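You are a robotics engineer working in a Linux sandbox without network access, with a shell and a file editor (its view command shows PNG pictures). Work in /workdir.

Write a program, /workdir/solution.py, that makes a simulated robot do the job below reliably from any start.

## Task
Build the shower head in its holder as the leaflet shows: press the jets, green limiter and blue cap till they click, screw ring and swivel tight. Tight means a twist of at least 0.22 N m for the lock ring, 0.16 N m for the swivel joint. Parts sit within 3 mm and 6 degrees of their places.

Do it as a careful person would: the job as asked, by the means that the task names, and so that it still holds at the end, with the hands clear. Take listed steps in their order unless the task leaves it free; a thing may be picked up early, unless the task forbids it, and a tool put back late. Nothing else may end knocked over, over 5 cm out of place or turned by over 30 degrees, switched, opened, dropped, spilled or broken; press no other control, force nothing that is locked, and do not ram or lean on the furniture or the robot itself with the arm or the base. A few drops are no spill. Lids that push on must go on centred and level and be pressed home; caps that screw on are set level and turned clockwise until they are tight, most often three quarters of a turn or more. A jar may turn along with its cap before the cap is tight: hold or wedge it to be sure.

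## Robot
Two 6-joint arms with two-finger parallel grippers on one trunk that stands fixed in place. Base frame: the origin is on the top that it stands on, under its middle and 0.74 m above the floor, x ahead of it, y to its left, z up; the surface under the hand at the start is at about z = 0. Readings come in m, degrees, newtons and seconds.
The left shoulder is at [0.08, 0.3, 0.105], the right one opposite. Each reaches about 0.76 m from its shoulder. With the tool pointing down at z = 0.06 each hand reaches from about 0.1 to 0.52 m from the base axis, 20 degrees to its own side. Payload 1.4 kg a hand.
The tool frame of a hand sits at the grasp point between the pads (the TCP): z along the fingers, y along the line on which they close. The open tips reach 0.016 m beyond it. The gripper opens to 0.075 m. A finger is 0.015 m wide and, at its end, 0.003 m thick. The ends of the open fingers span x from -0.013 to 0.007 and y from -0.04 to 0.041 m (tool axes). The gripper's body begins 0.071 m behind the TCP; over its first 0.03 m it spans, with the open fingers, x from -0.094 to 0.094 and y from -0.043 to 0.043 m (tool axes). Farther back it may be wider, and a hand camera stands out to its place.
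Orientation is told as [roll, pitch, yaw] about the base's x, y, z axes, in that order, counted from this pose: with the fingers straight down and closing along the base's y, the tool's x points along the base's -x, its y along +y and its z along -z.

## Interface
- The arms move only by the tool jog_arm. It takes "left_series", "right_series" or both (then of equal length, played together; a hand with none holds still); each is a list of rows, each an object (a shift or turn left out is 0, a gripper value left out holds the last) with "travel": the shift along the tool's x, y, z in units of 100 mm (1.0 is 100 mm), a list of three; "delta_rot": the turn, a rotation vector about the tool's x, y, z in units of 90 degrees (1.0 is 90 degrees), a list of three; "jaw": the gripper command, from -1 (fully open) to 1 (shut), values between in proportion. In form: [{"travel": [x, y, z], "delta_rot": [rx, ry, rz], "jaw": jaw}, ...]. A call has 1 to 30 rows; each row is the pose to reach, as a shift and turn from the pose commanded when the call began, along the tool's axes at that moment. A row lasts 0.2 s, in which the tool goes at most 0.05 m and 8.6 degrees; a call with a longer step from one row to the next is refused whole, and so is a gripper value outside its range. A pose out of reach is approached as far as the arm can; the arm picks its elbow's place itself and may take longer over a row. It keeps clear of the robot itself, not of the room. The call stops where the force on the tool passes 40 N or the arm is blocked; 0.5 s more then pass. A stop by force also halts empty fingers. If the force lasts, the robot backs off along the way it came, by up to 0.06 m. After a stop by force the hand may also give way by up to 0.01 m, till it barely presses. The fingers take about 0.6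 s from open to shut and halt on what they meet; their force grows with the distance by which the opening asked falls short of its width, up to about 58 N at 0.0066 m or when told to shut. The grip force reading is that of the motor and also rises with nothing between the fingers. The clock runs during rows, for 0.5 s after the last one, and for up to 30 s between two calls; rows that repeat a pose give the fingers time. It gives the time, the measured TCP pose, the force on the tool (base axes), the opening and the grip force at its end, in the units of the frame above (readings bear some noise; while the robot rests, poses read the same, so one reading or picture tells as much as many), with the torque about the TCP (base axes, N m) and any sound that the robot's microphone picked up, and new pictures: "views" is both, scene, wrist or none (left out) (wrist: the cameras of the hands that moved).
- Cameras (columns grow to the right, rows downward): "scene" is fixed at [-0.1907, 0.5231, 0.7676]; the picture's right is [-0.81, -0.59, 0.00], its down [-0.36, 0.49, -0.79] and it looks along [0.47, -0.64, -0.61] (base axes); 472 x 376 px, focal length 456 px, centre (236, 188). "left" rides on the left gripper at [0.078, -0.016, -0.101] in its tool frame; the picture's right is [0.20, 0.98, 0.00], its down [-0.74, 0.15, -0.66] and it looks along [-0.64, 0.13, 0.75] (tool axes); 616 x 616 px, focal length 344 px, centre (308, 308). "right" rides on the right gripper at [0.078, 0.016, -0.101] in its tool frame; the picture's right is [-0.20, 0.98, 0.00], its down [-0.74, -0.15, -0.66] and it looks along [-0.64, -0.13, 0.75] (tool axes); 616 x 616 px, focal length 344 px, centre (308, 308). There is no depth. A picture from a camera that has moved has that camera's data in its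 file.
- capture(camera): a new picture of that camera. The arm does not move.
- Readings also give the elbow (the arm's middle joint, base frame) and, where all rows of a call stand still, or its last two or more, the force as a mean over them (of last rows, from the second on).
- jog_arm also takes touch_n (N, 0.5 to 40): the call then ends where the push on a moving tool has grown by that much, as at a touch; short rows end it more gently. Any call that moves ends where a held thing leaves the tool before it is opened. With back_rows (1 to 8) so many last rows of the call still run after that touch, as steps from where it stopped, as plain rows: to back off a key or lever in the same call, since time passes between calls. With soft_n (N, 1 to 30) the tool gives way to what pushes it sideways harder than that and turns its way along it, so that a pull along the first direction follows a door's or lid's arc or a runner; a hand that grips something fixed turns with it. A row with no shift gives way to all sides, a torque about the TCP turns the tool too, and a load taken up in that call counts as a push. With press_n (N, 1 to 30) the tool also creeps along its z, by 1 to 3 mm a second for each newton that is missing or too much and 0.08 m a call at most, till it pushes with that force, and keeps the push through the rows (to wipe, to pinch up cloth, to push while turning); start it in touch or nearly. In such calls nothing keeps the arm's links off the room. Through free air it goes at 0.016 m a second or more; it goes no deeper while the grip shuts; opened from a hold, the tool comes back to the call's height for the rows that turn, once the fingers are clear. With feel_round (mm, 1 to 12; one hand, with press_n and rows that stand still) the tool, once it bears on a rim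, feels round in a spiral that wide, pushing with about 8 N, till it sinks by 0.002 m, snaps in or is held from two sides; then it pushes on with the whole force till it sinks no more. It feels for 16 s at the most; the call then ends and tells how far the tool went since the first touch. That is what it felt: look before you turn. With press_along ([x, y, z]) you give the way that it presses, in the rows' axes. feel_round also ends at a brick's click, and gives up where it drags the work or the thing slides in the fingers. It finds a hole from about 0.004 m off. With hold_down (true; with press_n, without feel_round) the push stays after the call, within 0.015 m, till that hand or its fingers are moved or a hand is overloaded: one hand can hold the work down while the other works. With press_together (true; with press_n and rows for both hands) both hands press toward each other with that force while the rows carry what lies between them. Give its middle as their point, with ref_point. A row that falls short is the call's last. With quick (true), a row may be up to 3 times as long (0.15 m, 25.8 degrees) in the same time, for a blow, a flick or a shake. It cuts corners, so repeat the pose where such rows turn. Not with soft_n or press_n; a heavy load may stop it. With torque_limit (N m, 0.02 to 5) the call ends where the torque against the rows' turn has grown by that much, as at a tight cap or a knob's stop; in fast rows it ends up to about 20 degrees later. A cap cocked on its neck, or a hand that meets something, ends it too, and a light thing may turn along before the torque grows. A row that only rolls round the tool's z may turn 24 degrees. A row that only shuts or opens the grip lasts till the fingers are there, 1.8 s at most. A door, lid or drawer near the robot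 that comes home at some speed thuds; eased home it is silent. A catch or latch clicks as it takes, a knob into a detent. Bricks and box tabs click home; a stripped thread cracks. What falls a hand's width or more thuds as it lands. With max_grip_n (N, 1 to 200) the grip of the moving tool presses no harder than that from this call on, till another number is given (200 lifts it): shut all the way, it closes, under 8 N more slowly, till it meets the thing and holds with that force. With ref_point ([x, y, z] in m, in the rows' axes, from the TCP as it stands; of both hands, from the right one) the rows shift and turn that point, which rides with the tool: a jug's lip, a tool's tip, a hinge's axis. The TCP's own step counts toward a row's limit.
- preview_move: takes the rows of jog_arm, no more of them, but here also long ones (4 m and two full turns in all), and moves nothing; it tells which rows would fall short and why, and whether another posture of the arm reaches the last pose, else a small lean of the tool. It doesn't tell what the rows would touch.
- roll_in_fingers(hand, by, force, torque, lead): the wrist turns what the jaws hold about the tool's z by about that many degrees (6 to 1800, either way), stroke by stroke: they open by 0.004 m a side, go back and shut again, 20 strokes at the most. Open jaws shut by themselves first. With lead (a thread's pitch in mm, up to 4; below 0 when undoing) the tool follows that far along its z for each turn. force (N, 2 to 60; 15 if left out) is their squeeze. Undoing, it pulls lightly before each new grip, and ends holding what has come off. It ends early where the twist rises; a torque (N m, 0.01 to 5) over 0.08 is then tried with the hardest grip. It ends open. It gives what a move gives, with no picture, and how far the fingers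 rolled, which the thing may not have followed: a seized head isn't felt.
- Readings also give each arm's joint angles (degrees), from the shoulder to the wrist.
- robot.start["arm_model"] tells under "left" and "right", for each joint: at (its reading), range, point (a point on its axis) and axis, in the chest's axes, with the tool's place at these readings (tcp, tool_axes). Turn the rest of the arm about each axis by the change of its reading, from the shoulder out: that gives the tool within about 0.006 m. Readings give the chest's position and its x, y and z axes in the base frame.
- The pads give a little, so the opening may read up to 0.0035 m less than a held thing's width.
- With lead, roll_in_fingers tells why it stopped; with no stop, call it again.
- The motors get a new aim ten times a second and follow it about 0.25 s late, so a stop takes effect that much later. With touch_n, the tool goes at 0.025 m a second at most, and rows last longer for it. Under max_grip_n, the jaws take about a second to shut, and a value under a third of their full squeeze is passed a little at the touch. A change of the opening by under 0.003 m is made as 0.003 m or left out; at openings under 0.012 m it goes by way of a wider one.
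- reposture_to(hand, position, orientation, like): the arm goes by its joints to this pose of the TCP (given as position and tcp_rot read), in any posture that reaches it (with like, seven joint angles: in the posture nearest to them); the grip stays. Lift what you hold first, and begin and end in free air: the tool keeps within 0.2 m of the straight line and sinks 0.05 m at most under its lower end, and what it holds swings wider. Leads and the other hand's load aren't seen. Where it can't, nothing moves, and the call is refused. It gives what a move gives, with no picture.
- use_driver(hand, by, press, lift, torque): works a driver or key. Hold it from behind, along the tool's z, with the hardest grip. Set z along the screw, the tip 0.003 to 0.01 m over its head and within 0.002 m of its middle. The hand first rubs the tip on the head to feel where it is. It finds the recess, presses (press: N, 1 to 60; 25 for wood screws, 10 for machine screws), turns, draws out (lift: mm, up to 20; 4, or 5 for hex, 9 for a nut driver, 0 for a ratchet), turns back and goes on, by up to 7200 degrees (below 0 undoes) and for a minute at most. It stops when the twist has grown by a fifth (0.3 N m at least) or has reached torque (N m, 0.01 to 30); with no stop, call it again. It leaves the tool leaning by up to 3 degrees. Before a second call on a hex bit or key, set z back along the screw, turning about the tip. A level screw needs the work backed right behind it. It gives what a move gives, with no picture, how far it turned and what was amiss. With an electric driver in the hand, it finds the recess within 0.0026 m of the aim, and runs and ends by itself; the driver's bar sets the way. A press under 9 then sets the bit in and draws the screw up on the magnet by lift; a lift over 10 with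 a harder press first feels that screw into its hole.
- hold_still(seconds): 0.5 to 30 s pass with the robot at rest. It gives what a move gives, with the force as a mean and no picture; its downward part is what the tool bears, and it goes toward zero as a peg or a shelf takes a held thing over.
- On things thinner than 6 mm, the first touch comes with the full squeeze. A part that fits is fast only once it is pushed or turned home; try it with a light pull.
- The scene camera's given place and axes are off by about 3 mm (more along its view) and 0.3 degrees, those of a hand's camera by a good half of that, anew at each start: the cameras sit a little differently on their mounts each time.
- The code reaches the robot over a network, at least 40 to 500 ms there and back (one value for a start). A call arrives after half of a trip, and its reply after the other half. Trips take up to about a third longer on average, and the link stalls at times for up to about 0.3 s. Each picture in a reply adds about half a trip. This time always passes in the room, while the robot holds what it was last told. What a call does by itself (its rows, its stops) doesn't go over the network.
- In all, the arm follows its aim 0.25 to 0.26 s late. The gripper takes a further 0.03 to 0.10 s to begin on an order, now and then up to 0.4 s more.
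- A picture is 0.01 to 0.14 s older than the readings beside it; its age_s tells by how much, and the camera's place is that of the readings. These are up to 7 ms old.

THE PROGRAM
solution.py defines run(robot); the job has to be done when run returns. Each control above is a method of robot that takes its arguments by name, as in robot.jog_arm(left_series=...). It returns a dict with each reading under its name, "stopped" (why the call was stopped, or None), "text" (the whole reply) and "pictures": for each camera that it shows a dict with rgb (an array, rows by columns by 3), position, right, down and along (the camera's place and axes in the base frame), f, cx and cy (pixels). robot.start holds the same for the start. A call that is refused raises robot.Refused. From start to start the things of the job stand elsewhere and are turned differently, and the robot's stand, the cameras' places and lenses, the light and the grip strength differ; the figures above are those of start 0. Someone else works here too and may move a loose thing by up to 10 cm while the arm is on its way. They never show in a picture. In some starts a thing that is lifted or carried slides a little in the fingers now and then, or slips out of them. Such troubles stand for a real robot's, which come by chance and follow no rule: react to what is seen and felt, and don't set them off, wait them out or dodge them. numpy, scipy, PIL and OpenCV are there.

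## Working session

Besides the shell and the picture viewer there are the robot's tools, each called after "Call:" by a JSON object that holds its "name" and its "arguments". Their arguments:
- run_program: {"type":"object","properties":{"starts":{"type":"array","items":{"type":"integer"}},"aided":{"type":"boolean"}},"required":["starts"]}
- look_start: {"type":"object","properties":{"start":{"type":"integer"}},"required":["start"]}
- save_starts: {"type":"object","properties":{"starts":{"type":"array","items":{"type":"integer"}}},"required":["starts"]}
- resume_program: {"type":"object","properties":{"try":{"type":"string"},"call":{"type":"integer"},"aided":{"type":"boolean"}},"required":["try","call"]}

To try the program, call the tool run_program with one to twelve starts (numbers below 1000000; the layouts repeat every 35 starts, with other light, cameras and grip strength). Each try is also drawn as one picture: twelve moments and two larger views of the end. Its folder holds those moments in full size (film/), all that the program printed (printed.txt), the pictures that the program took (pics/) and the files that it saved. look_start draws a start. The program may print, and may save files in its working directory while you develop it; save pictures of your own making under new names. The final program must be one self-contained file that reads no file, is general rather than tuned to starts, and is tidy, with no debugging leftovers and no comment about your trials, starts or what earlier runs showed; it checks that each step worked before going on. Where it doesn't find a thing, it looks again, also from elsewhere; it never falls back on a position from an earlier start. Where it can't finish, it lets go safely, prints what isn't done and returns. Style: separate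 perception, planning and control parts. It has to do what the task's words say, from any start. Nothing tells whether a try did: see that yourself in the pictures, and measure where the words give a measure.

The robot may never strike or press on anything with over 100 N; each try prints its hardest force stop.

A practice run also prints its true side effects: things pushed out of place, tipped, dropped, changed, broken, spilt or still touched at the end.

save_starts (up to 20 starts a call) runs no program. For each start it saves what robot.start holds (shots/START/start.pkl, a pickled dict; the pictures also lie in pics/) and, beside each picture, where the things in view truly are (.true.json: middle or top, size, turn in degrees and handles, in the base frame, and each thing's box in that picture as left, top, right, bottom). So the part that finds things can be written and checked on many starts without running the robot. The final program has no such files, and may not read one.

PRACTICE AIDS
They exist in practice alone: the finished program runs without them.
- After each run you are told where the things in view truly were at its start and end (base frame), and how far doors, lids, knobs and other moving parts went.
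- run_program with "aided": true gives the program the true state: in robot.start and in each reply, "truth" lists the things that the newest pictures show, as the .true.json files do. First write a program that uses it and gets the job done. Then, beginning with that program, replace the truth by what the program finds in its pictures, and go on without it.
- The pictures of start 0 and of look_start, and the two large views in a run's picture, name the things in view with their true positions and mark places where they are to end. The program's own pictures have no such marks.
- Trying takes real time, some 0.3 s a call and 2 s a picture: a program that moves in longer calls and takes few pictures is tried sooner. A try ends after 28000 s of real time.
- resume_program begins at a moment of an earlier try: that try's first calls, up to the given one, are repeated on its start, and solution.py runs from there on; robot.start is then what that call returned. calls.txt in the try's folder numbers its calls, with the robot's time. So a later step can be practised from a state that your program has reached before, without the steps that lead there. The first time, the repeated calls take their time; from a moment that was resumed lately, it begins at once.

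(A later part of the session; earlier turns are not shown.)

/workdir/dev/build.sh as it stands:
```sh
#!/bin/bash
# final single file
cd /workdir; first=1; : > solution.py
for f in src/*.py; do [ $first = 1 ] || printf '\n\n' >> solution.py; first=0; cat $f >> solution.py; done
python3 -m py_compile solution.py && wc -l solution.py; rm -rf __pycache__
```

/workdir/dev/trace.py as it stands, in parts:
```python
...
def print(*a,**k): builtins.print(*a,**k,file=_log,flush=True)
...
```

```bash
cd /workdir && cat > solution.py <<'EOF'
def run(robot):
    robot.capture(camera="scene")
    robot.capture(camera="left")
    robot.capture(camera="right")
EOF
cat src/f_space.py | sed -n 1,100p
```

```text
# =============================================================================
# Planning: free space and routes through it
# =============================================================================

def row_of_balls(start, end, radius, count):
    return np.c_[np.linspace(start, end, count), np.full(count, radius)]


FINGER_BALLS = np.vstack([
    row_of_balls((4, 1.5, 14.5), (4, 5.5, -10), 2, 5), row_of_balls((-4.5, 1.5, 14.5), (-27, 2, -10), 2, 6),
    row_of_balls((3, 8, -17), (2, 22, -52), 4, 5), row_of_balls((-32, 3, -18), (-86, 10, -68), 4, 9),
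    row_of_balls((-12, 5, -20), (-40, 14, -58), 6, 4), row_of_balls((0, 20, -66), (-84, 20, -70), 8, 5),
    row_of_balls((3, 3, -16), (5, 3, -64), 4, 6), row_of_balls((4, 12, -36), (5, 12, -60), 4, 3)])
PALM_BALLS = np.vstack([
    *(row_of_balls((x, -34, -81), (x, 34, -81), 14, 4) for x in (-6, -31, -57, -83)),
    row_of_balls((-44, 0, -105), (-44, 0, -165), 36, 3), row_of_balls((0, 4, -122), (62, 13, -114), 16, 4),
    [(84, 16, -108, 17)]])
POST_BALLS = np.vstack([row_of_balls((2, 0, 0), (-58, 0, 600), 38, 18), [(0, 0, 10, 60)]]) * MM
# The stand as it is, and as the robot takes it when it keeps its arms clear of itself.
STAND_BALLS = np.vstack([POST_BALLS, *(row_of_balls((x, y - 90, 0), (x, y + 90, 0), 16, 8) * MM
                                       for x in (38, 82) for y in (-300, 300))])
BARRED_BALLS = np.vstack([POST_BALLS, *(row_of_balls((60, y - 70, z), (60, y + 70, z), 45, 6) * MM
                                        for z in (13, 43) for y in (-300, 300))])


def moved(pose, balls):
    return np.c_[carry(pose, balls[:, :3]), balls[:, 3]]


def hand_balls(side, widths, load):
    """Balls (x, y, z, radius) in the tool's frame that fill a hand, at one or more openings, and what it holds."""
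    parts = [PALM_BALLS * (1, 1 if side == "right" else -1, 1, 1) * MM]
    parts += [(FINGER_BALLS + (0, width / MM / 2, 0, 0)) * (1, finger, 1, 1) * MM
              for width in np.atleast_1d(widths) for finger in (1, -1)]
    if load:
        points = carry(load.pose, load.kind.body.edges.points[::2])
        parts.append(np.c_[points, np.full(len(points), 1 * MM)])
    return np.vstack(parts)


def arm_balls(linkage, joints, hand):
    """The balls of an ideal arm: of its hand and wrist, its forearm, and its shoulder and upper arm."""
    (root, shoulder, elbow, knuckle, centre, _), axes, tool = linkage.chain(joints)
    outer = np.vstack([moved(tool, hand), (*(centre - axes[4] * linkage.sign * 0.05), 0.042)])
    links = np.c_[elbow + np.linspace(-0.2, 1, 7)[:, None] * (knuckle - elbow), np.full(7, 0.05)]
    inner = np.vstack([(*(root - UP * 0.08), 0.045), (*(root - UP * 0.035), 0.05),
                       (*(root + (shoulder - root) / 3 + UP * 0.01), 0.06),
                       np.c_[shoulder + np.linspace(0.15, 0.75, 5)[:, None] * (elbow - shoulder), np.full(5, 0.046)]])
    return outer, links, inner


def true_balls(calibration, joints, hand):
    """The same, where they truly are."""
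    ideal = arm_balls(calibration.linkage, joints + calibration.errors(joints), moved(calibration.tool, hand))
    return [moved(calibration.stand, balls) for balls in ideal]


def gap_between(balls, others):
    squares = (balls[:, :3] ** 2).sum(1)[:, None] + (others[:, :3] ** 2).sum(1)
    return (np.sqrt(np.abs(squares - 2 * balls[:, :3] @ others[:, :3].T)) - balls[:, 3:] - others[:, 3]).min()


class Space:
    """What an arm has to keep clear of: the table, convex solids, and balls."""

    def __init__(self, things, balls):
        normals, limits = [UP[None]], [np.zeros(1)]
        for solids, pose in things:
            for own_normals, own_limits in solids:
                normals.append(own_normals @ pose[:3, :3].T)
                limits.append(own_limits + normals[-1] @ pose[:3, 3])
        self.firsts = np.cumsum([0] + [len(each) for each in limits[:-1]])
        self.normals, self.limits, self.balls = np.vstack(normals), np.concatenate(limits), balls

    def distances(self, points):
        """How far each point is from each solid, at least; the table comes first."""
        return np.maximum.reduceat(self.normals @ points.T - self.limits[:, None], self.firsts)

    def gaps(self, balls):
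        """The least distance from these balls to the table, and to everything else."""
        to_solids = (self.distances(balls[:, :3]) - balls[:, 3]).min(1)
        return to_solids[0], min(to_solids[1:].min(initial=1), gap_between(balls, self.balls))


class Router:
    """Finds routes in joint space for one arm with given openings and a given load."""

    REACH = np.array([0.45, 0.45, 0.4, 0.25, 0.18, 0.12]) * math.pi / 180

    def __init__(self, calibration, space, barred, widths, load=None):
        self.calibration, self.space, self.barred = calibration, space, barred
        self.hand = hand_balls(calibration.linkage.side, widths, load)
        self.random = np.random.default_rng(0)

    def gaps(self, joints):
        """The arm's distance from the bench, from other things, and from where the robot stops it.
        The wrist must not cross the axis about which the arm swings."""
        linkage = self.calibration.linkage
        outer, links, inner = true_balls(self.calibration, joints, self.hand)
        read_outer, read_links, read_inner = arm_balls(linkage, joints, self.hand)
```

Call:
{"name": "resume_program", "arguments": {"try": "059_start122", "call": 116, "aided": true}}

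```text
start 122: the program ran to its end; ended at 403 s after 3 calls; force stops 0; side effects: sh jet3 is still touched; picture: runs/060_start122/film.png
truly, at the start (base frame, m): water spreader middle [0.326, 0.069, 0.007], turned 73.0 degrees; back shell middle [0.392, -0.366, 0.024], turned -60.0 degrees; grit filter middle [0.44, 0.179, 0.011], turned 157.0 degrees; jet insert middle [0.487, -0.086, 0.01], turned -15.0 degrees; jet insert middle [0.332, 0.266, 0.01], turned 42.0 degrees; jet insert middle [0.492, -0.187, 0.01], turned -29.0 degrees; jet insert middle [0.184, -0.055, 0.01], turned 36.0 degrees; lock ring middle [0.219, -0.189, 0.006], turned -138.0 degrees; flow limiter middle [0.266, -0.308, 0.008], turned 17.0 degrees; swivel joint middle [0.354, -0.222, 0.016], turned 160.0 degrees; dust cap middle [0.456, 0.039, 0.009], turned -95.0 degrees; shower face plate middle [0.36, -0.108, 0.053], turned -90.0 degrees; leaflet middle [0.638, -0.088, 0.133], turned -92.0 degrees
truly, at the end (base frame, m): water spreader middle [0.326, 0.069, 0.007], turned 73.0 degrees; back shell middle [0.392, -0.366, 0.024], turned -60.0 degrees; grit filter middle [0.44, 0.179, 0.011], turned 157.0 degrees; jet insert middle [0.475, -0.025, 0.01], turned -4.0 degrees; jet insert middle [0.325, -0.075, 0.023], turned -8.0 degrees; jet insert middle [0.393, -0.075, 0.023], turned -11.0 degrees; jet insert middle [0.158, -0.088, 0.028], turned 106.0 degrees; lock ring middle [0.219, -0.189, 0.006], turned -138.0 degrees; flow limiter middle [0.266, -0.308, 0.008], turned 17.0 degrees; swivel joint middle [0.354, -0.222, 0.016], turned 160.0 degrees; dust cap middle [0.456, 0.039, 0.009], turned -95.0 degrees; shower face plate middle [0.359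, -0.109, 0.053], turned -90.0 degrees
```

```bash
cd /workdir && ls runs/060_start122/pics; python3 - <<'EOF'
import cv2,glob,numpy as np
fs=sorted(glob.glob('/workdir/runs/060_start122/pics/*.png'))[-3:]
print(fs)
ims=[cv2.imread(f) for f in fs]
ims=[cv2.resize(i,None,fx=2,fy=2,interpolation=cv2.INTER_CUBIC) if i.shape[0]<400 else cv2.resize(i,(376,376)) for i in ims]
big=[i for i in ims if i.shape[1]>400][0]; sm=[i for i in ims if i.shape[1]<400]
cv2.imwrite('/workdir/tmp/a.png',np.hstack([big,np.vstack(sm)]))
EOF
```

```text
150_scene.json
150_scene.png
151_left.json
151_left.png
152_right.json
152_right.png
['/workdir/runs/060_start122/pics/150_scene.png', '/workdir/runs/060_start122/pics/151_left.png', '/workdir/runs/060_start122/pics/152_right.png']
```

View /workdir/tmp/a.png

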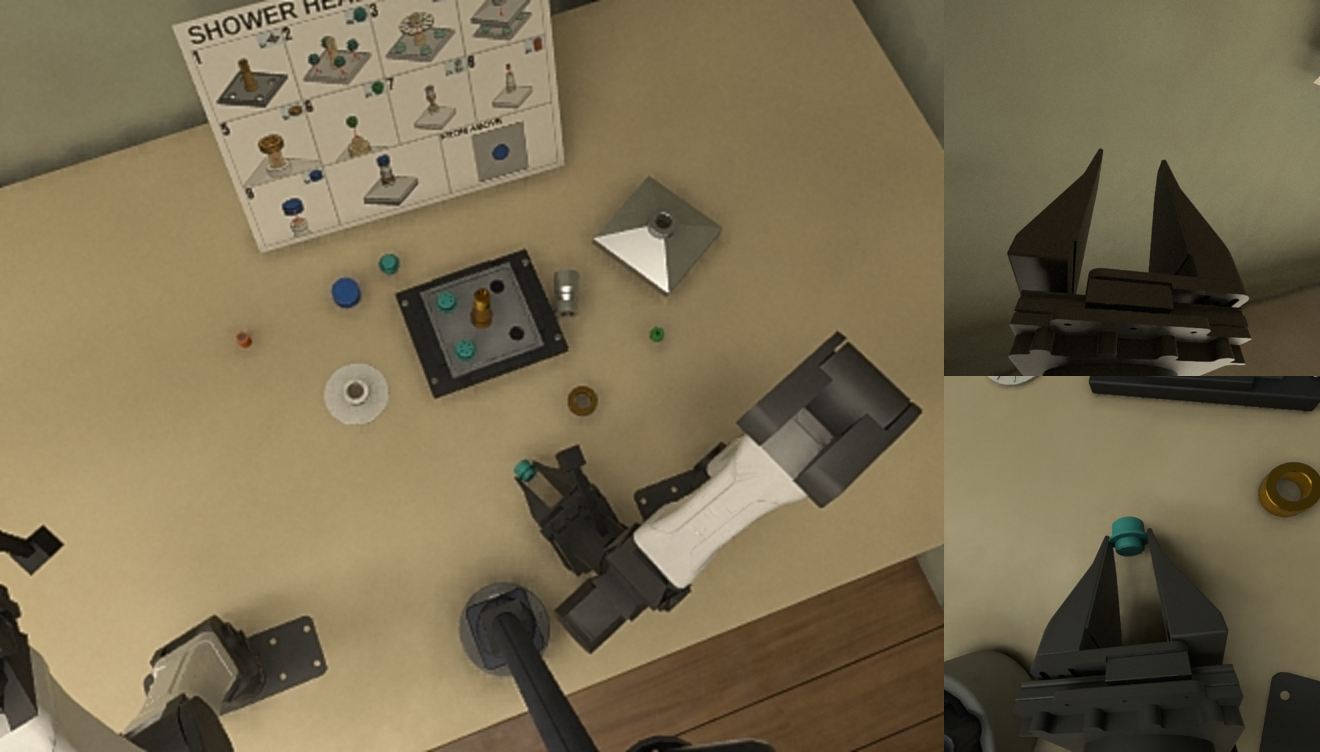

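```bash
cd /workdir && export OMP_NUM_THREADS=1 && dev/build.sh && grep -n "open(\|truth\|pickle\|json\|TODO\|trial\|start [0-9]" solution.py | head; python3 -m pyflakes solution.py 2>&1 | head; sed -n 1,60p solution.py
```

```text
2611 solution.py
python3.13: No module named pyflakes
"""Builds the shower head in its holder, in the order that the leaflet shows.

The file has four parts: geometry and models, perception, planning, control.
Lengths are in metres, joint angles in degrees, poses are 4 x 4 matrices.
"""
import contextlib
import itertools
import math
import re
from collections import namedtuple

import cv2
import numpy as np
from scipy.spatial import ConvexHull

MM = 1e-3
X, Y, UP = np.eye(3)


class Trouble(Exception):
    """A step did not work out."""


class Blocked(Trouble):
    """An arm didn't get to where it was sent."""


class Missing(Trouble):
    """A part is no longer where it was."""

    def __init__(self, thing, how):
        super().__init__(f"the {thing.kind.name} {how}")
        self.thing = thing


# A fit or a plan that breaks down numerically is handled like any other step that didn't work out.
MISHAPS = (Trouble, ValueError, ArithmeticError, cv2.error)


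# =============================================================================
# Geometry
# =============================================================================

def length(vector):
    return float(np.linalg.norm(vector))


def unit(vector):
    return np.asarray(vector, float) / max(length(vector), 1e-12)


def angle_between(one, other):
    return math.degrees(math.acos(np.clip(unit(one) @ unit(other), -1, 1)))


def bearing(vector):
    return math.degrees(math.atan2(vector[1], vector[0]))


def wrapped(degrees, period=360.0):
```

Call:
{"name": "run_program", "arguments": {"starts": [125,126,127,128,129,130,131,132,133,134,135,136], "aided": false}}

```text
start 125: the program ran to its end; ended at 1086 s after 460 calls; force stops 0; side effects: none; picture: runs/061_start125/film.png
truly, at the start (base frame, m): water spreader middle [0.339, -0.09, 0.007], turned -86.0 degrees; back shell middle [0.358, -0.673, 0.024], turned -84.0 degrees; grit filter middle [0.355, -0.205, 0.011], turned -66.0 degrees; jet insert middle [0.158, -0.277, 0.01], turned -52.0 degrees; jet insert middle [0.133, -0.077, 0.01], turned -60.0 degrees; jet insert middle [0.378, -0.301, 0.01], turned 32.0 degrees; jet insert middle [0.319, 0.053, 0.01], turned 41.0 degrees; lock ring middle [0.304, -0.197, 0.006], turned 179.0 degrees; flow limiter middle [0.302, -0.523, 0.008], turned -94.0 degrees; swivel joint middle [0.121, -0.432, 0.016], turned 135.0 degrees; dust cap middle [0.133, -0.141, 0.009], turned 160.0 degrees; leaflet middle [0.524, -0.36, 0.133], turned -91.0 degrees; shower face plate middle [0.26, -0.308, 0.053], turned -90.0 degrees
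truly, at the end (base frame, m): water spreader middle [0.26, -0.309, 0.041], turned -128.0 degrees; back shell middle [0.26, -0.308, 0.044], turned -91.0 degrees; jet insert middle [0.294, -0.343, 0.023], turned 56.0 degrees; jet insert middle [0.294, -0.275, 0.023], turned -114.0 degrees; jet insert middle [0.226, -0.342, 0.023], turned 141.0 degrees; lock ring middle [0.26, -0.308, 0.074], turned 149.0 degrees; flow limiter middle [0.26, -0.308, 0.096], turned -47.0 degrees; swivel joint middle [0.26, -0.308, 0.111], turned -45.0 degrees; dust cap middle [0.26, -0.308, 0.142], turned 122.0 degrees
Trying again: the shell isn't where it was seen.
The shower head is built.

start 126: the program ran to its end; ended at 1019 s after 430 calls; force stops 0; side effects: none; picture: runs/061_start126/film.png
truly, at the start (base frame, m): water spreader middle [0.443, 0.031, 0.007], turned 99.0 degrees; back shell middle [0.316, -0.639, 0.024], turned 87.0 degrees; grit filter middle [0.266, 0.013, 0.011], turned 127.0 degrees; jet insert middle [0.199, -0.062, 0.01], turned 35.0 degrees; jet insert middle [0.23, -0.165, 0.01], turned -108.0 degrees; jet insert middle [0.185, -0.349, 0.01], turned 158.0 degrees; jet insert middle [0.172, 0.066, 0.01], turned -114.0 degrees; lock ring middle [0.273, -0.485, 0.006], turned -152.0 degrees; flow limiter middle [0.44, -0.38, 0.008], turned 94.0 degrees; swivel joint middle [0.45, -0.229, 0.016], turned 85.0 degrees; dust cap middle [0.313, -0.151, 0.009], turned 136.0 degrees; shower face plate middle [0.31, -0.308, 0.053], turned -90.0 degrees; leaflet middle [0.596, -0.297, 0.133], turned -89.0 degrees
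truly, at the end (base frame, m): water spreader middle [0.31, -0.309, 0.041], turned 62.0 degrees; back shell middle [0.31, -0.308, 0.044], turned 179.0 degrees; grit filter middle [0.31, -0.308, 0.137], turned 66.0 degrees; jet insert middle [0.275, -0.342, 0.023], turned -118.0 degrees; jet insert middle [0.344, -0.275, 0.023], turned -136.0 degrees; jet insert middle [0.276, -0.274, 0.023], turned -54.0 degrees; jet insert middle [0.343, -0.343, 0.023], turned 161.0 degrees; lock ring middle [0.31, -0.308, 0.074], turned -78.0 degrees; flow limiter middle [0.31, -0.308, 0.096], turned 105.0 degrees; swivel joint middle [0.31, -0.308, 0.111], turned -122.0 degrees; dust cap middle [0.31, -0.308, 0.142], turned 99.0 degrees
The shower head is built.

start 127: the program ran to its end; ended at 1061 s after 451 calls; force stops 0; side effects: none; picture: runs/061_start127/film.png
truly, at the start (base frame, m): water spreader middle [0.298, 0.085, 0.007], turned -3.0 degrees; back shell middle [0.356, -0.454, 0.024], turned -69.0 degrees; grit filter middle [0.357, -0.088, 0.011], turned -87.0 degrees; jet insert middle [0.135, -0.251, 0.01], turned 163.0 degrees; jet insert middle [0.218, -0.393, 0.01], turned -101.0 degrees; jet insert middle [0.266, -0.094, 0.01], turned 3.0 degrees; jet insert middle [0.174, -0.145, 0.01], turned 151.0 degrees; flow limiter middle [0.414, -0.157, 0.008], turned -43.0 degrees; swivel joint middle [0.213, -0.568, 0.016], turned -15.0 degrees; dust cap middle [0.474, 0.048, 0.009], turned -39.0 degrees; shower face plate middle [0.31, -0.258, 0.053], turned -90.0 degrees; leaflet middle [0.57, -0.208, 0.133], turned -88.0 degrees
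truly, at the end (base frame, m): back shell middle [0.31, -0.259, 0.044], turned -1.0 degrees; grit filter middle [0.31, -0.259, 0.137], turned -112.0 degrees; lock ring middle [0.31, -0.258, 0.074], turned 161.0 degrees; swivel joint middle [0.31, -0.258, 0.111], turned -108.0 degrees; dust cap middle [0.31, -0.258, 0.142], turned -112.0 degrees
The shower head is built.

start 128: the program ran to its end; ended at 970 s after 450 calls; force stops 0; side effects: none; picture: runs/061_start128/film.png
truly, at the start (base frame, m): water spreader middle [0.356, 0.068, 0.007], turned 94.0 degrees; back shell middle [0.397, -0.425, 0.024], turned -108.0 degrees; grit filter middle [0.211, 0.072, 0.011], turned -91.0 degrees; jet insert middle [0.205, -0.186, 0.01], turned -51.0 degrees; jet insert middle [0.35, 0.267, 0.01], turned 108.0 degrees; jet insert middle [0.447, -0.016, 0.01], turned -75.0 degrees; jet insert middle [0.364, 0.212, 0.01], turned 90.0 degrees; lock ring middle [0.181, -0.114, 0.006], turned -162.0 degrees; flow limiter middle [0.472, -0.235, 0.008], turned -78.0 degrees; swivel joint middle [0.374, -0.255, 0.016], turned -8.0 degrees; dust cap middle [0.271, 0.054, 0.009], turned -155.0 degrees; shower face plate middle [0.36, -0.108, 0.053], turned -90.0 degrees; leaflet middle [0.625, -0.146, 0.133], turned -83.0 degrees
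truly, at the end (base frame, m): back shell middle [0.36, -0.109, 0.044], turned -91.0 degrees; jet insert middle [0.326, -0.074, 0.023], turned 70.0 degrees; jet insert middle [0.326, -0.142, 0.023], turned -79.0 degrees; lock ring middle [0.36, -0.109, 0.074], turned -145.0 degrees; swivel joint middle [0.36, -0.109, 0.111], turned -128.0 degrees
Trying again: the filter has been moved.
The shower head is built.

start 129: the program ran to its end; ended at 1103 s after 451 calls; force stops 0; side effects: none; picture: runs/061_start129/film.png
truly, at the start (base frame, m): water spreader middle [0.195, 0.231, 0.007], turned 116.0 degrees; back shell middle [0.351, -0.406, 0.024], turned 96.0 degrees; grit filter middle [0.186, -0.074, 0.011], turned 63.0 degrees; jet insert middle [0.491, -0.04, 0.01], turned -164.0 degrees; jet insert middle [0.485, -0.113, 0.01], turned -68.0 degrees; jet insert middle [0.502, 0.028, 0.01], turned -88.0 degrees; jet insert middle [0.409, 0.119, 0.01], turned 166.0 degrees; lock ring middle [0.236, -0.134, 0.006], turned -161.0 degrees; flow limiter middle [0.151, -0.146, 0.008], turned -104.0 degrees; swivel joint middle [0.287, -0.267, 0.016], turned 70.0 degrees; dust cap middle [0.251, 0.106, 0.009], turned -26.0 degrees; shower face plate middle [0.36, -0.108, 0.053], turned -90.0 degrees; leaflet middle [0.645, -0.217, 0.133], turned -89.0 degrees
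truly, at the end (base frame, m): water spreader middle [0.36, -0.108, 0.041], turned 12.0 degrees; back shell middle [0.36, -0.108, 0.044], turned 179.0 degrees; grit filter middle [0.359, -0.108, 0.137], turned 34.0 degrees; lock ring middle [0.36, -0.108, 0.074], turned -125.0 degrees; swivel joint middle [0.36, -0.108, 0.111], turned -120.0 degrees; dust cap middle [0.36, -0.108, 0.142], turned -55.0 degrees
Trying again: the jet can't be put in as it is held.
The shower head is built.

start 130: the program ran to its end; ended at 1093 s after 481 calls; force stops 0; side effects: none; picture: runs/061_start130/film.png
truly, at the start (base frame, m): water spreader middle [0.265, -0.174, 0.007], turned -88.0 degrees; back shell middle [0.637, -0.333, 0.024], turned -94.0 degrees; grit filter middle [0.268, -0.052, 0.011], turned 167.0 degrees; jet insert middle [0.572, -0.106, 0.01], turned 116.0 degrees; jet insert middle [0.326, 0.042, 0.01], turned 87.0 degrees; jet insert middle [0.238, 0.069, 0.01], turned 133.0 degrees; jet insert middle [0.137, -0.152, 0.01], turned -136.0 degrees; lock ring middle [0.479, -0.229, 0.006], turned 98.0 degrees; flow limiter middle [0.355, -0.423, 0.008], turned 113.0 degrees; swivel joint middle [0.443, -0.303, 0.016], turned -5.0 degrees; dust cap middle [0.106, 0.024, 0.009], turned -6.0 degrees; shower face plate middle [0.402, -0.105, 0.053], turned -45.0 degrees; leaflet middle [0.61, 0.078, 0.133], turned -46.0 degrees
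truly, at the end (base frame, m): back shell middle [0.402, -0.105, 0.044], turned -46.0 degrees; jet insert middle [0.45, -0.106, 0.023], turned 78.0 degrees; jet insert middle [0.401, -0.153, 0.023], turned 91.0 degrees; jet insert middle [0.354, -0.105, 0.023], turned -69.0 degrees; lock ring middle [0.402, -0.105, 0.074], turned 169.0 degrees; swivel joint middle [0.402, -0.105, 0.111], turned -79.0 degrees; dust cap middle [0.402, -0.105, 0.142], turned -55.0 degrees
The shower head is built.

start 131: the program ran to its end; ended at 1508 s after 642 calls; force stops 0; side effects: none; picture: runs/061_start131/film.png
truly, at the start (base frame, m): water spreader middle [0.172, -0.019, 0.007], turned 134.0 degrees; back shell middle [0.471, -0.357, 0.024], turned -13.0 degrees; grit filter middle [0.378, 0.013, 0.011], turned -157.0 degrees; jet insert middle [0.432, 0.047, 0.01], turned -16.0 degrees; jet insert middle [0.326, 0.243, 0.01], turned 33.0 degrees; jet insert middle [0.211, -0.132, 0.01], turned 112.0 degrees; jet insert middle [0.212, 0.126, 0.01], turned 71.0 degrees; lock ring middle [0.233, -0.221, 0.006], turned -122.0 degrees; flow limiter middle [0.263, -0.502, 0.008], turned 0.0 degrees; swivel joint middle [0.294, -0.335, 0.016], turned -79.0 degrees; dust cap middle [0.325, 0.172, 0.009], turned 31.0 degrees; shower face plate middle [0.36, -0.108, 0.053], turned -90.0 degrees; leaflet middle [0.587, -0.011, 0.133], turned -87.0 degrees
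truly, at the end (base frame, m): back shell middle [0.36, -0.108, 0.044], turned -1.0 degrees; grit filter middle [0.36, -0.108, 0.137], turned -175.0 degrees; lock ring middle [0.36, -0.108, 0.074], turned 126.0 degrees; swivel joint middle [0.36, -0.108, 0.111], turned -92.0 degrees; dust cap middle [0.36, -0.108, 0.142], turned 0.0 degrees
Trying again: the jet has been moved.
Trying again: the lock ring slipped out of the fingers.
Trying again: the lock ring slipped out of the fingers.
Trying again: the lock ring doesn't get tight.
Trying again: the lock ring slipped out of the fingers.
The shower head is built.

start 132: the program ran to its end; ended at 1065 s after 485 calls; force stops 0; side effects: none; picture: runs/061_start132/film.png
truly, at the start (base frame, m): water spreader middle [0.399, 0.087, 0.007], turned 8.0 degrees; back shell middle [0.453, -0.33, 0.024], turned 79.0 degrees; grit filter middle [0.256, 0.24, 0.011], turned -107.0 degrees; jet insert middle [0.446, 0.3, 0.01], turned 128.0 degrees; jet insert middle [0.33, 0.239, 0.01], turned 26.0 degrees; jet insert middle [0.211, -0.191, 0.01], turned 147.0 degrees; jet insert middle [0.156, -0.209, 0.01], turned 62.0 degrees; lock ring middle [0.155, -0.03, 0.006], turned -40.0 degrees; flow limiter middle [0.444, -0.065, 0.008], turned 6.0 degrees; swivel joint middle [0.426, -0.165, 0.016], turned 104.0 degrees; dust cap middle [0.216, 0.133, 0.009], turned -35.0 degrees; shower face plate middle [0.31, -0.058, 0.053], turned -90.0 degrees; leaflet middle [0.59, 0.032, 0.133], turned -91.0 degrees
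truly, at the end (base frame, m): back shell middle [0.31, -0.059, 0.044], turned 89.0 degrees; lock ring middle [0.31, -0.058, 0.074], turned -15.0 degrees; swivel joint middle [0.31, -0.058, 0.111], turned -105.0 degrees; dust cap middle [0.31, -0.058, 0.142], turned -47.0 degrees
Trying again: the shell has been moved.
The shower head is built.

start 133: the program ran to its end; ended at 1093 s after 462 calls; force stops 0; side effects: none; picture: runs/061_start133/film.png
truly, at the start (base frame, m): water spreader middle [0.498, 0.118, 0.007], turned 94.0 degrees; back shell middle [0.324, -0.341, 0.024], turned 83.0 degrees; grit filter middle [0.318, 0.098, 0.011], turned -14.0 degrees; jet insert middle [0.344, 0.043, 0.01], turned -10.0 degrees; jet insert middle [0.434, -0.091, 0.01], turned -140.0 degrees; jet insert middle [0.435, 0.017, 0.01], turned 68.0 degrees; jet insert middle [0.208, -0.034, 0.01], turned -73.0 degrees; lock ring middle [0.152, -0.188, 0.006], turned -22.0 degrees; flow limiter middle [0.427, -0.177, 0.008], turned 53.0 degrees; dust cap middle [0.248, 0.162, 0.009], turned 142.0 degrees; shower face plate middle [0.31, -0.158, 0.053], turned -90.0 degrees; leaflet middle [0.592, -0.2, 0.133], turned -89.0 degrees
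truly, at the end (base frame, m): water spreader middle [0.31, -0.159, 0.041], turned -4.0 degrees; back shell middle [0.31, -0.158, 0.044], turned 89.0 degrees; grit filter middle [0.309, -0.158, 0.137], turned -32.0 degrees; jet insert middle [0.276, -0.192, 0.023], turned -142.0 degrees; jet insert middle [0.277, -0.124, 0.023], turned -47.0 degrees; jet insert middle [0.343, -0.193, 0.023], turned -89.0 degrees; jet insert middle [0.344, -0.125, 0.023], turned -104.0 degrees; lock ring middle [0.31, -0.158, 0.074], turned 52.0 degrees; flow limiter middle [0.31, -0.158, 0.096], turned 70.0 degrees; swivel joint middle [0.31, -0.158, 0.111], turned -107.0 degrees; dust cap middle [0.31, -0.158, 0.142], turned 111.0 degrees
Trying again: the robot keeps the right arm from where it was sent.
The shower head is built.

start 134: the program ran to its end; ended at 906 s after 404 calls; force stops 0; side effects: none; picture: runs/061_start134/film.png
truly, at the start (base frame, m): water spreader middle [0.509, 0.012, 0.007], turned 50.0 degrees; back shell middle [0.193, -0.489, 0.024], turned -68.0 degrees; grit filter middle [0.381, 0.085, 0.011], turned 145.0 degrees; jet insert middle [0.491, -0.219, 0.01], turned -25.0 degrees; jet insert middle [0.319, -0.033, 0.01], turned 29.0 degrees; jet insert middle [0.187, -0.137, 0.01], turned -113.0 degrees; jet insert middle [0.418, -0.019, 0.01], turned -109.0 degrees; lock ring middle [0.205, -0.016, 0.006], turned -128.0 degrees; flow limiter middle [0.246, -0.245, 0.008], turned 5.0 degrees; swivel joint middle [0.175, -0.214, 0.016], turned -102.0 degrees; dust cap middle [0.27, 0.071, 0.009], turned -51.0 degrees; shower face plate middle [0.36, -0.208, 0.053], turned -90.0 degrees; leaflet middle [0.641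, -0.308, 0.133], turned -86.0 degrees
truly, at the end (base frame, m): water spreader middle [0.36, -0.208, 0.041], turned 34.0 degrees; back shell middle [0.36, -0.208, 0.044], turned -1.0 degrees; grit filter middle [0.36, -0.209, 0.137], turned 117.0 degrees; jet insert middle [0.326, -0.242, 0.023], turned -20.0 degrees; jet insert middle [0.326, -0.174, 0.023], turned 70.0 degrees; jet insert middle [0.394, -0.175, 0.023], turned -142.0 degrees; jet insert middle [0.393, -0.243, 0.023], turned -37.0 degrees; lock ring middle [0.36, -0.208, 0.074], turned -122.0 degrees; flow limiter middle [0.36, -0.208, 0.096], turned 26.0 degrees; swivel joint middle [0.36, -0.208, 0.111], turned -102.0 degrees; dust cap middle [0.36, -0.208, 0.142], turned -91.0 degrees
The shower head is built.

start 135: the program ran to its end; ended at 1078 s after 468 calls; force stops 0; side effects: none; picture: runs/061_start135/film.png
truly, at the start (base frame, m): water spreader middle [0.536, 0.295, 0.007], turned 30.0 degrees; back shell middle [0.438, -0.251, 0.024], turned -86.0 degrees; grit filter middle [0.134, 0.041, 0.011], turned -138.0 degrees; jet insert middle [0.186, -0.004, 0.01], turned 64.0 degrees; jet insert middle [0.349, 0.146, 0.01], turned -167.0 degrees; jet insert middle [0.433, 0.125, 0.01], turned 47.0 degrees; jet insert middle [0.405, 0.262, 0.01], turned -147.0 degrees; lock ring middle [0.232, -0.294, 0.006], turned -26.0 degrees; flow limiter middle [0.263, -0.163, 0.008], turned 43.0 degrees; swivel joint middle [0.467, -0.073, 0.016], turned -10.0 degrees; dust cap middle [0.204, 0.376, 0.009], turned -143.0 degrees; shower face plate middle [0.36, -0.008, 0.053], turned -90.0 degrees; leaflet middle [0.618, -0.047, 0.133], turned -91.0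 degrees
truly, at the end (base frame, m): back shell middle [0.36, -0.009, 0.044], turned -91.0 degrees; lock ring middle [0.36, -0.008, 0.074], turned 95.0 degrees; swivel joint middle [0.36, -0.008, 0.111], turned -80.0 degrees; dust cap middle [0.36, -0.008, 0.142], turned 117.0 degrees
The shower head is built.

start 136: the program ran to its end; ended at 1129 s after 480 calls; force stops 0; side effects: none; picture: runs/061_start136/film.png
truly, at the start (base frame, m): water spreader middle [0.347, 0.126, 0.007], turned 54.0 degrees; back shell middle [0.495, -0.391, 0.024], turned -160.0 degrees; grit filter middle [0.343, 0.025, 0.011], turned 161.0 degrees; jet insert middle [0.236, 0.112, 0.01], turned -117.0 degrees; jet insert middle [0.466, -0.052, 0.01], turned -88.0 degrees; jet insert middle [0.296, 0.216, 0.01], turned 60.0 degrees; jet insert middle [0.107, 0.108, 0.01], turned 54.0 degrees; lock ring middle [0.456, 0.029, 0.006], turned -41.0 degrees; flow limiter middle [0.216, -0.467, 0.008], turned -37.0 degrees; dust cap middle [0.541, 0.201, 0.009], turned -47.0 degrees; shower face plate middle [0.36, -0.108, 0.053], turned -90.0 degrees; leaflet middle [0.612, -0.084, 0.133], turned -87.0 degrees
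truly, at the end (base frame, m): back shell middle [0.36, -0.109, 0.044], turned -91.0 degrees; lock ring middle [0.36, -0.108, 0.074], turned 10.0 degrees; swivel joint middle [0.36, -0.108, 0.111], turned -100.0 degrees; dust cap middle [0.36, -0.108, 0.142], turned -134.0 degrees
The shower head is built.
```

```bash
cd /workdir && export OMP_NUM_THREADS=1 && cp solution.py old/solution_v16_unaided12.py && cat dev/ends.py && python3 dev/ends.py 061
```

```text
"""dev: the last wrist picture of each try, cropped round the holder"""
import sys,glob,json,cv2,numpy as np,re
ims=[]
for d in sorted(glob.glob(f'/workdir/runs/{sys.argv[1]}*'),key=lambda s:(len(s),s)):
    f=sorted(p for p in glob.glob(d+'/pics/*.png') if 'scene' not in p)[-1]
    im=cv2.imread(f); im=(255*(im/255.)**.7).astype(np.uint8)[::-1,::-1][60:580,50:570]
    im=np.ascontiguousarray(cv2.resize(im,(340,340),interpolation=cv2.INTER_AREA)); cv2.putText(im,d.split('_')[-1],(4,16),0,.55,(0,255,255),2); ims.append(im)
while len(ims)%4: ims.append(ims[0]*0)
cv2.imwrite('/workdir/tmp/a.png',np.vstack([np.hstack(ims[i:i+4]) for i in range(0,len(ims),4)]))
```

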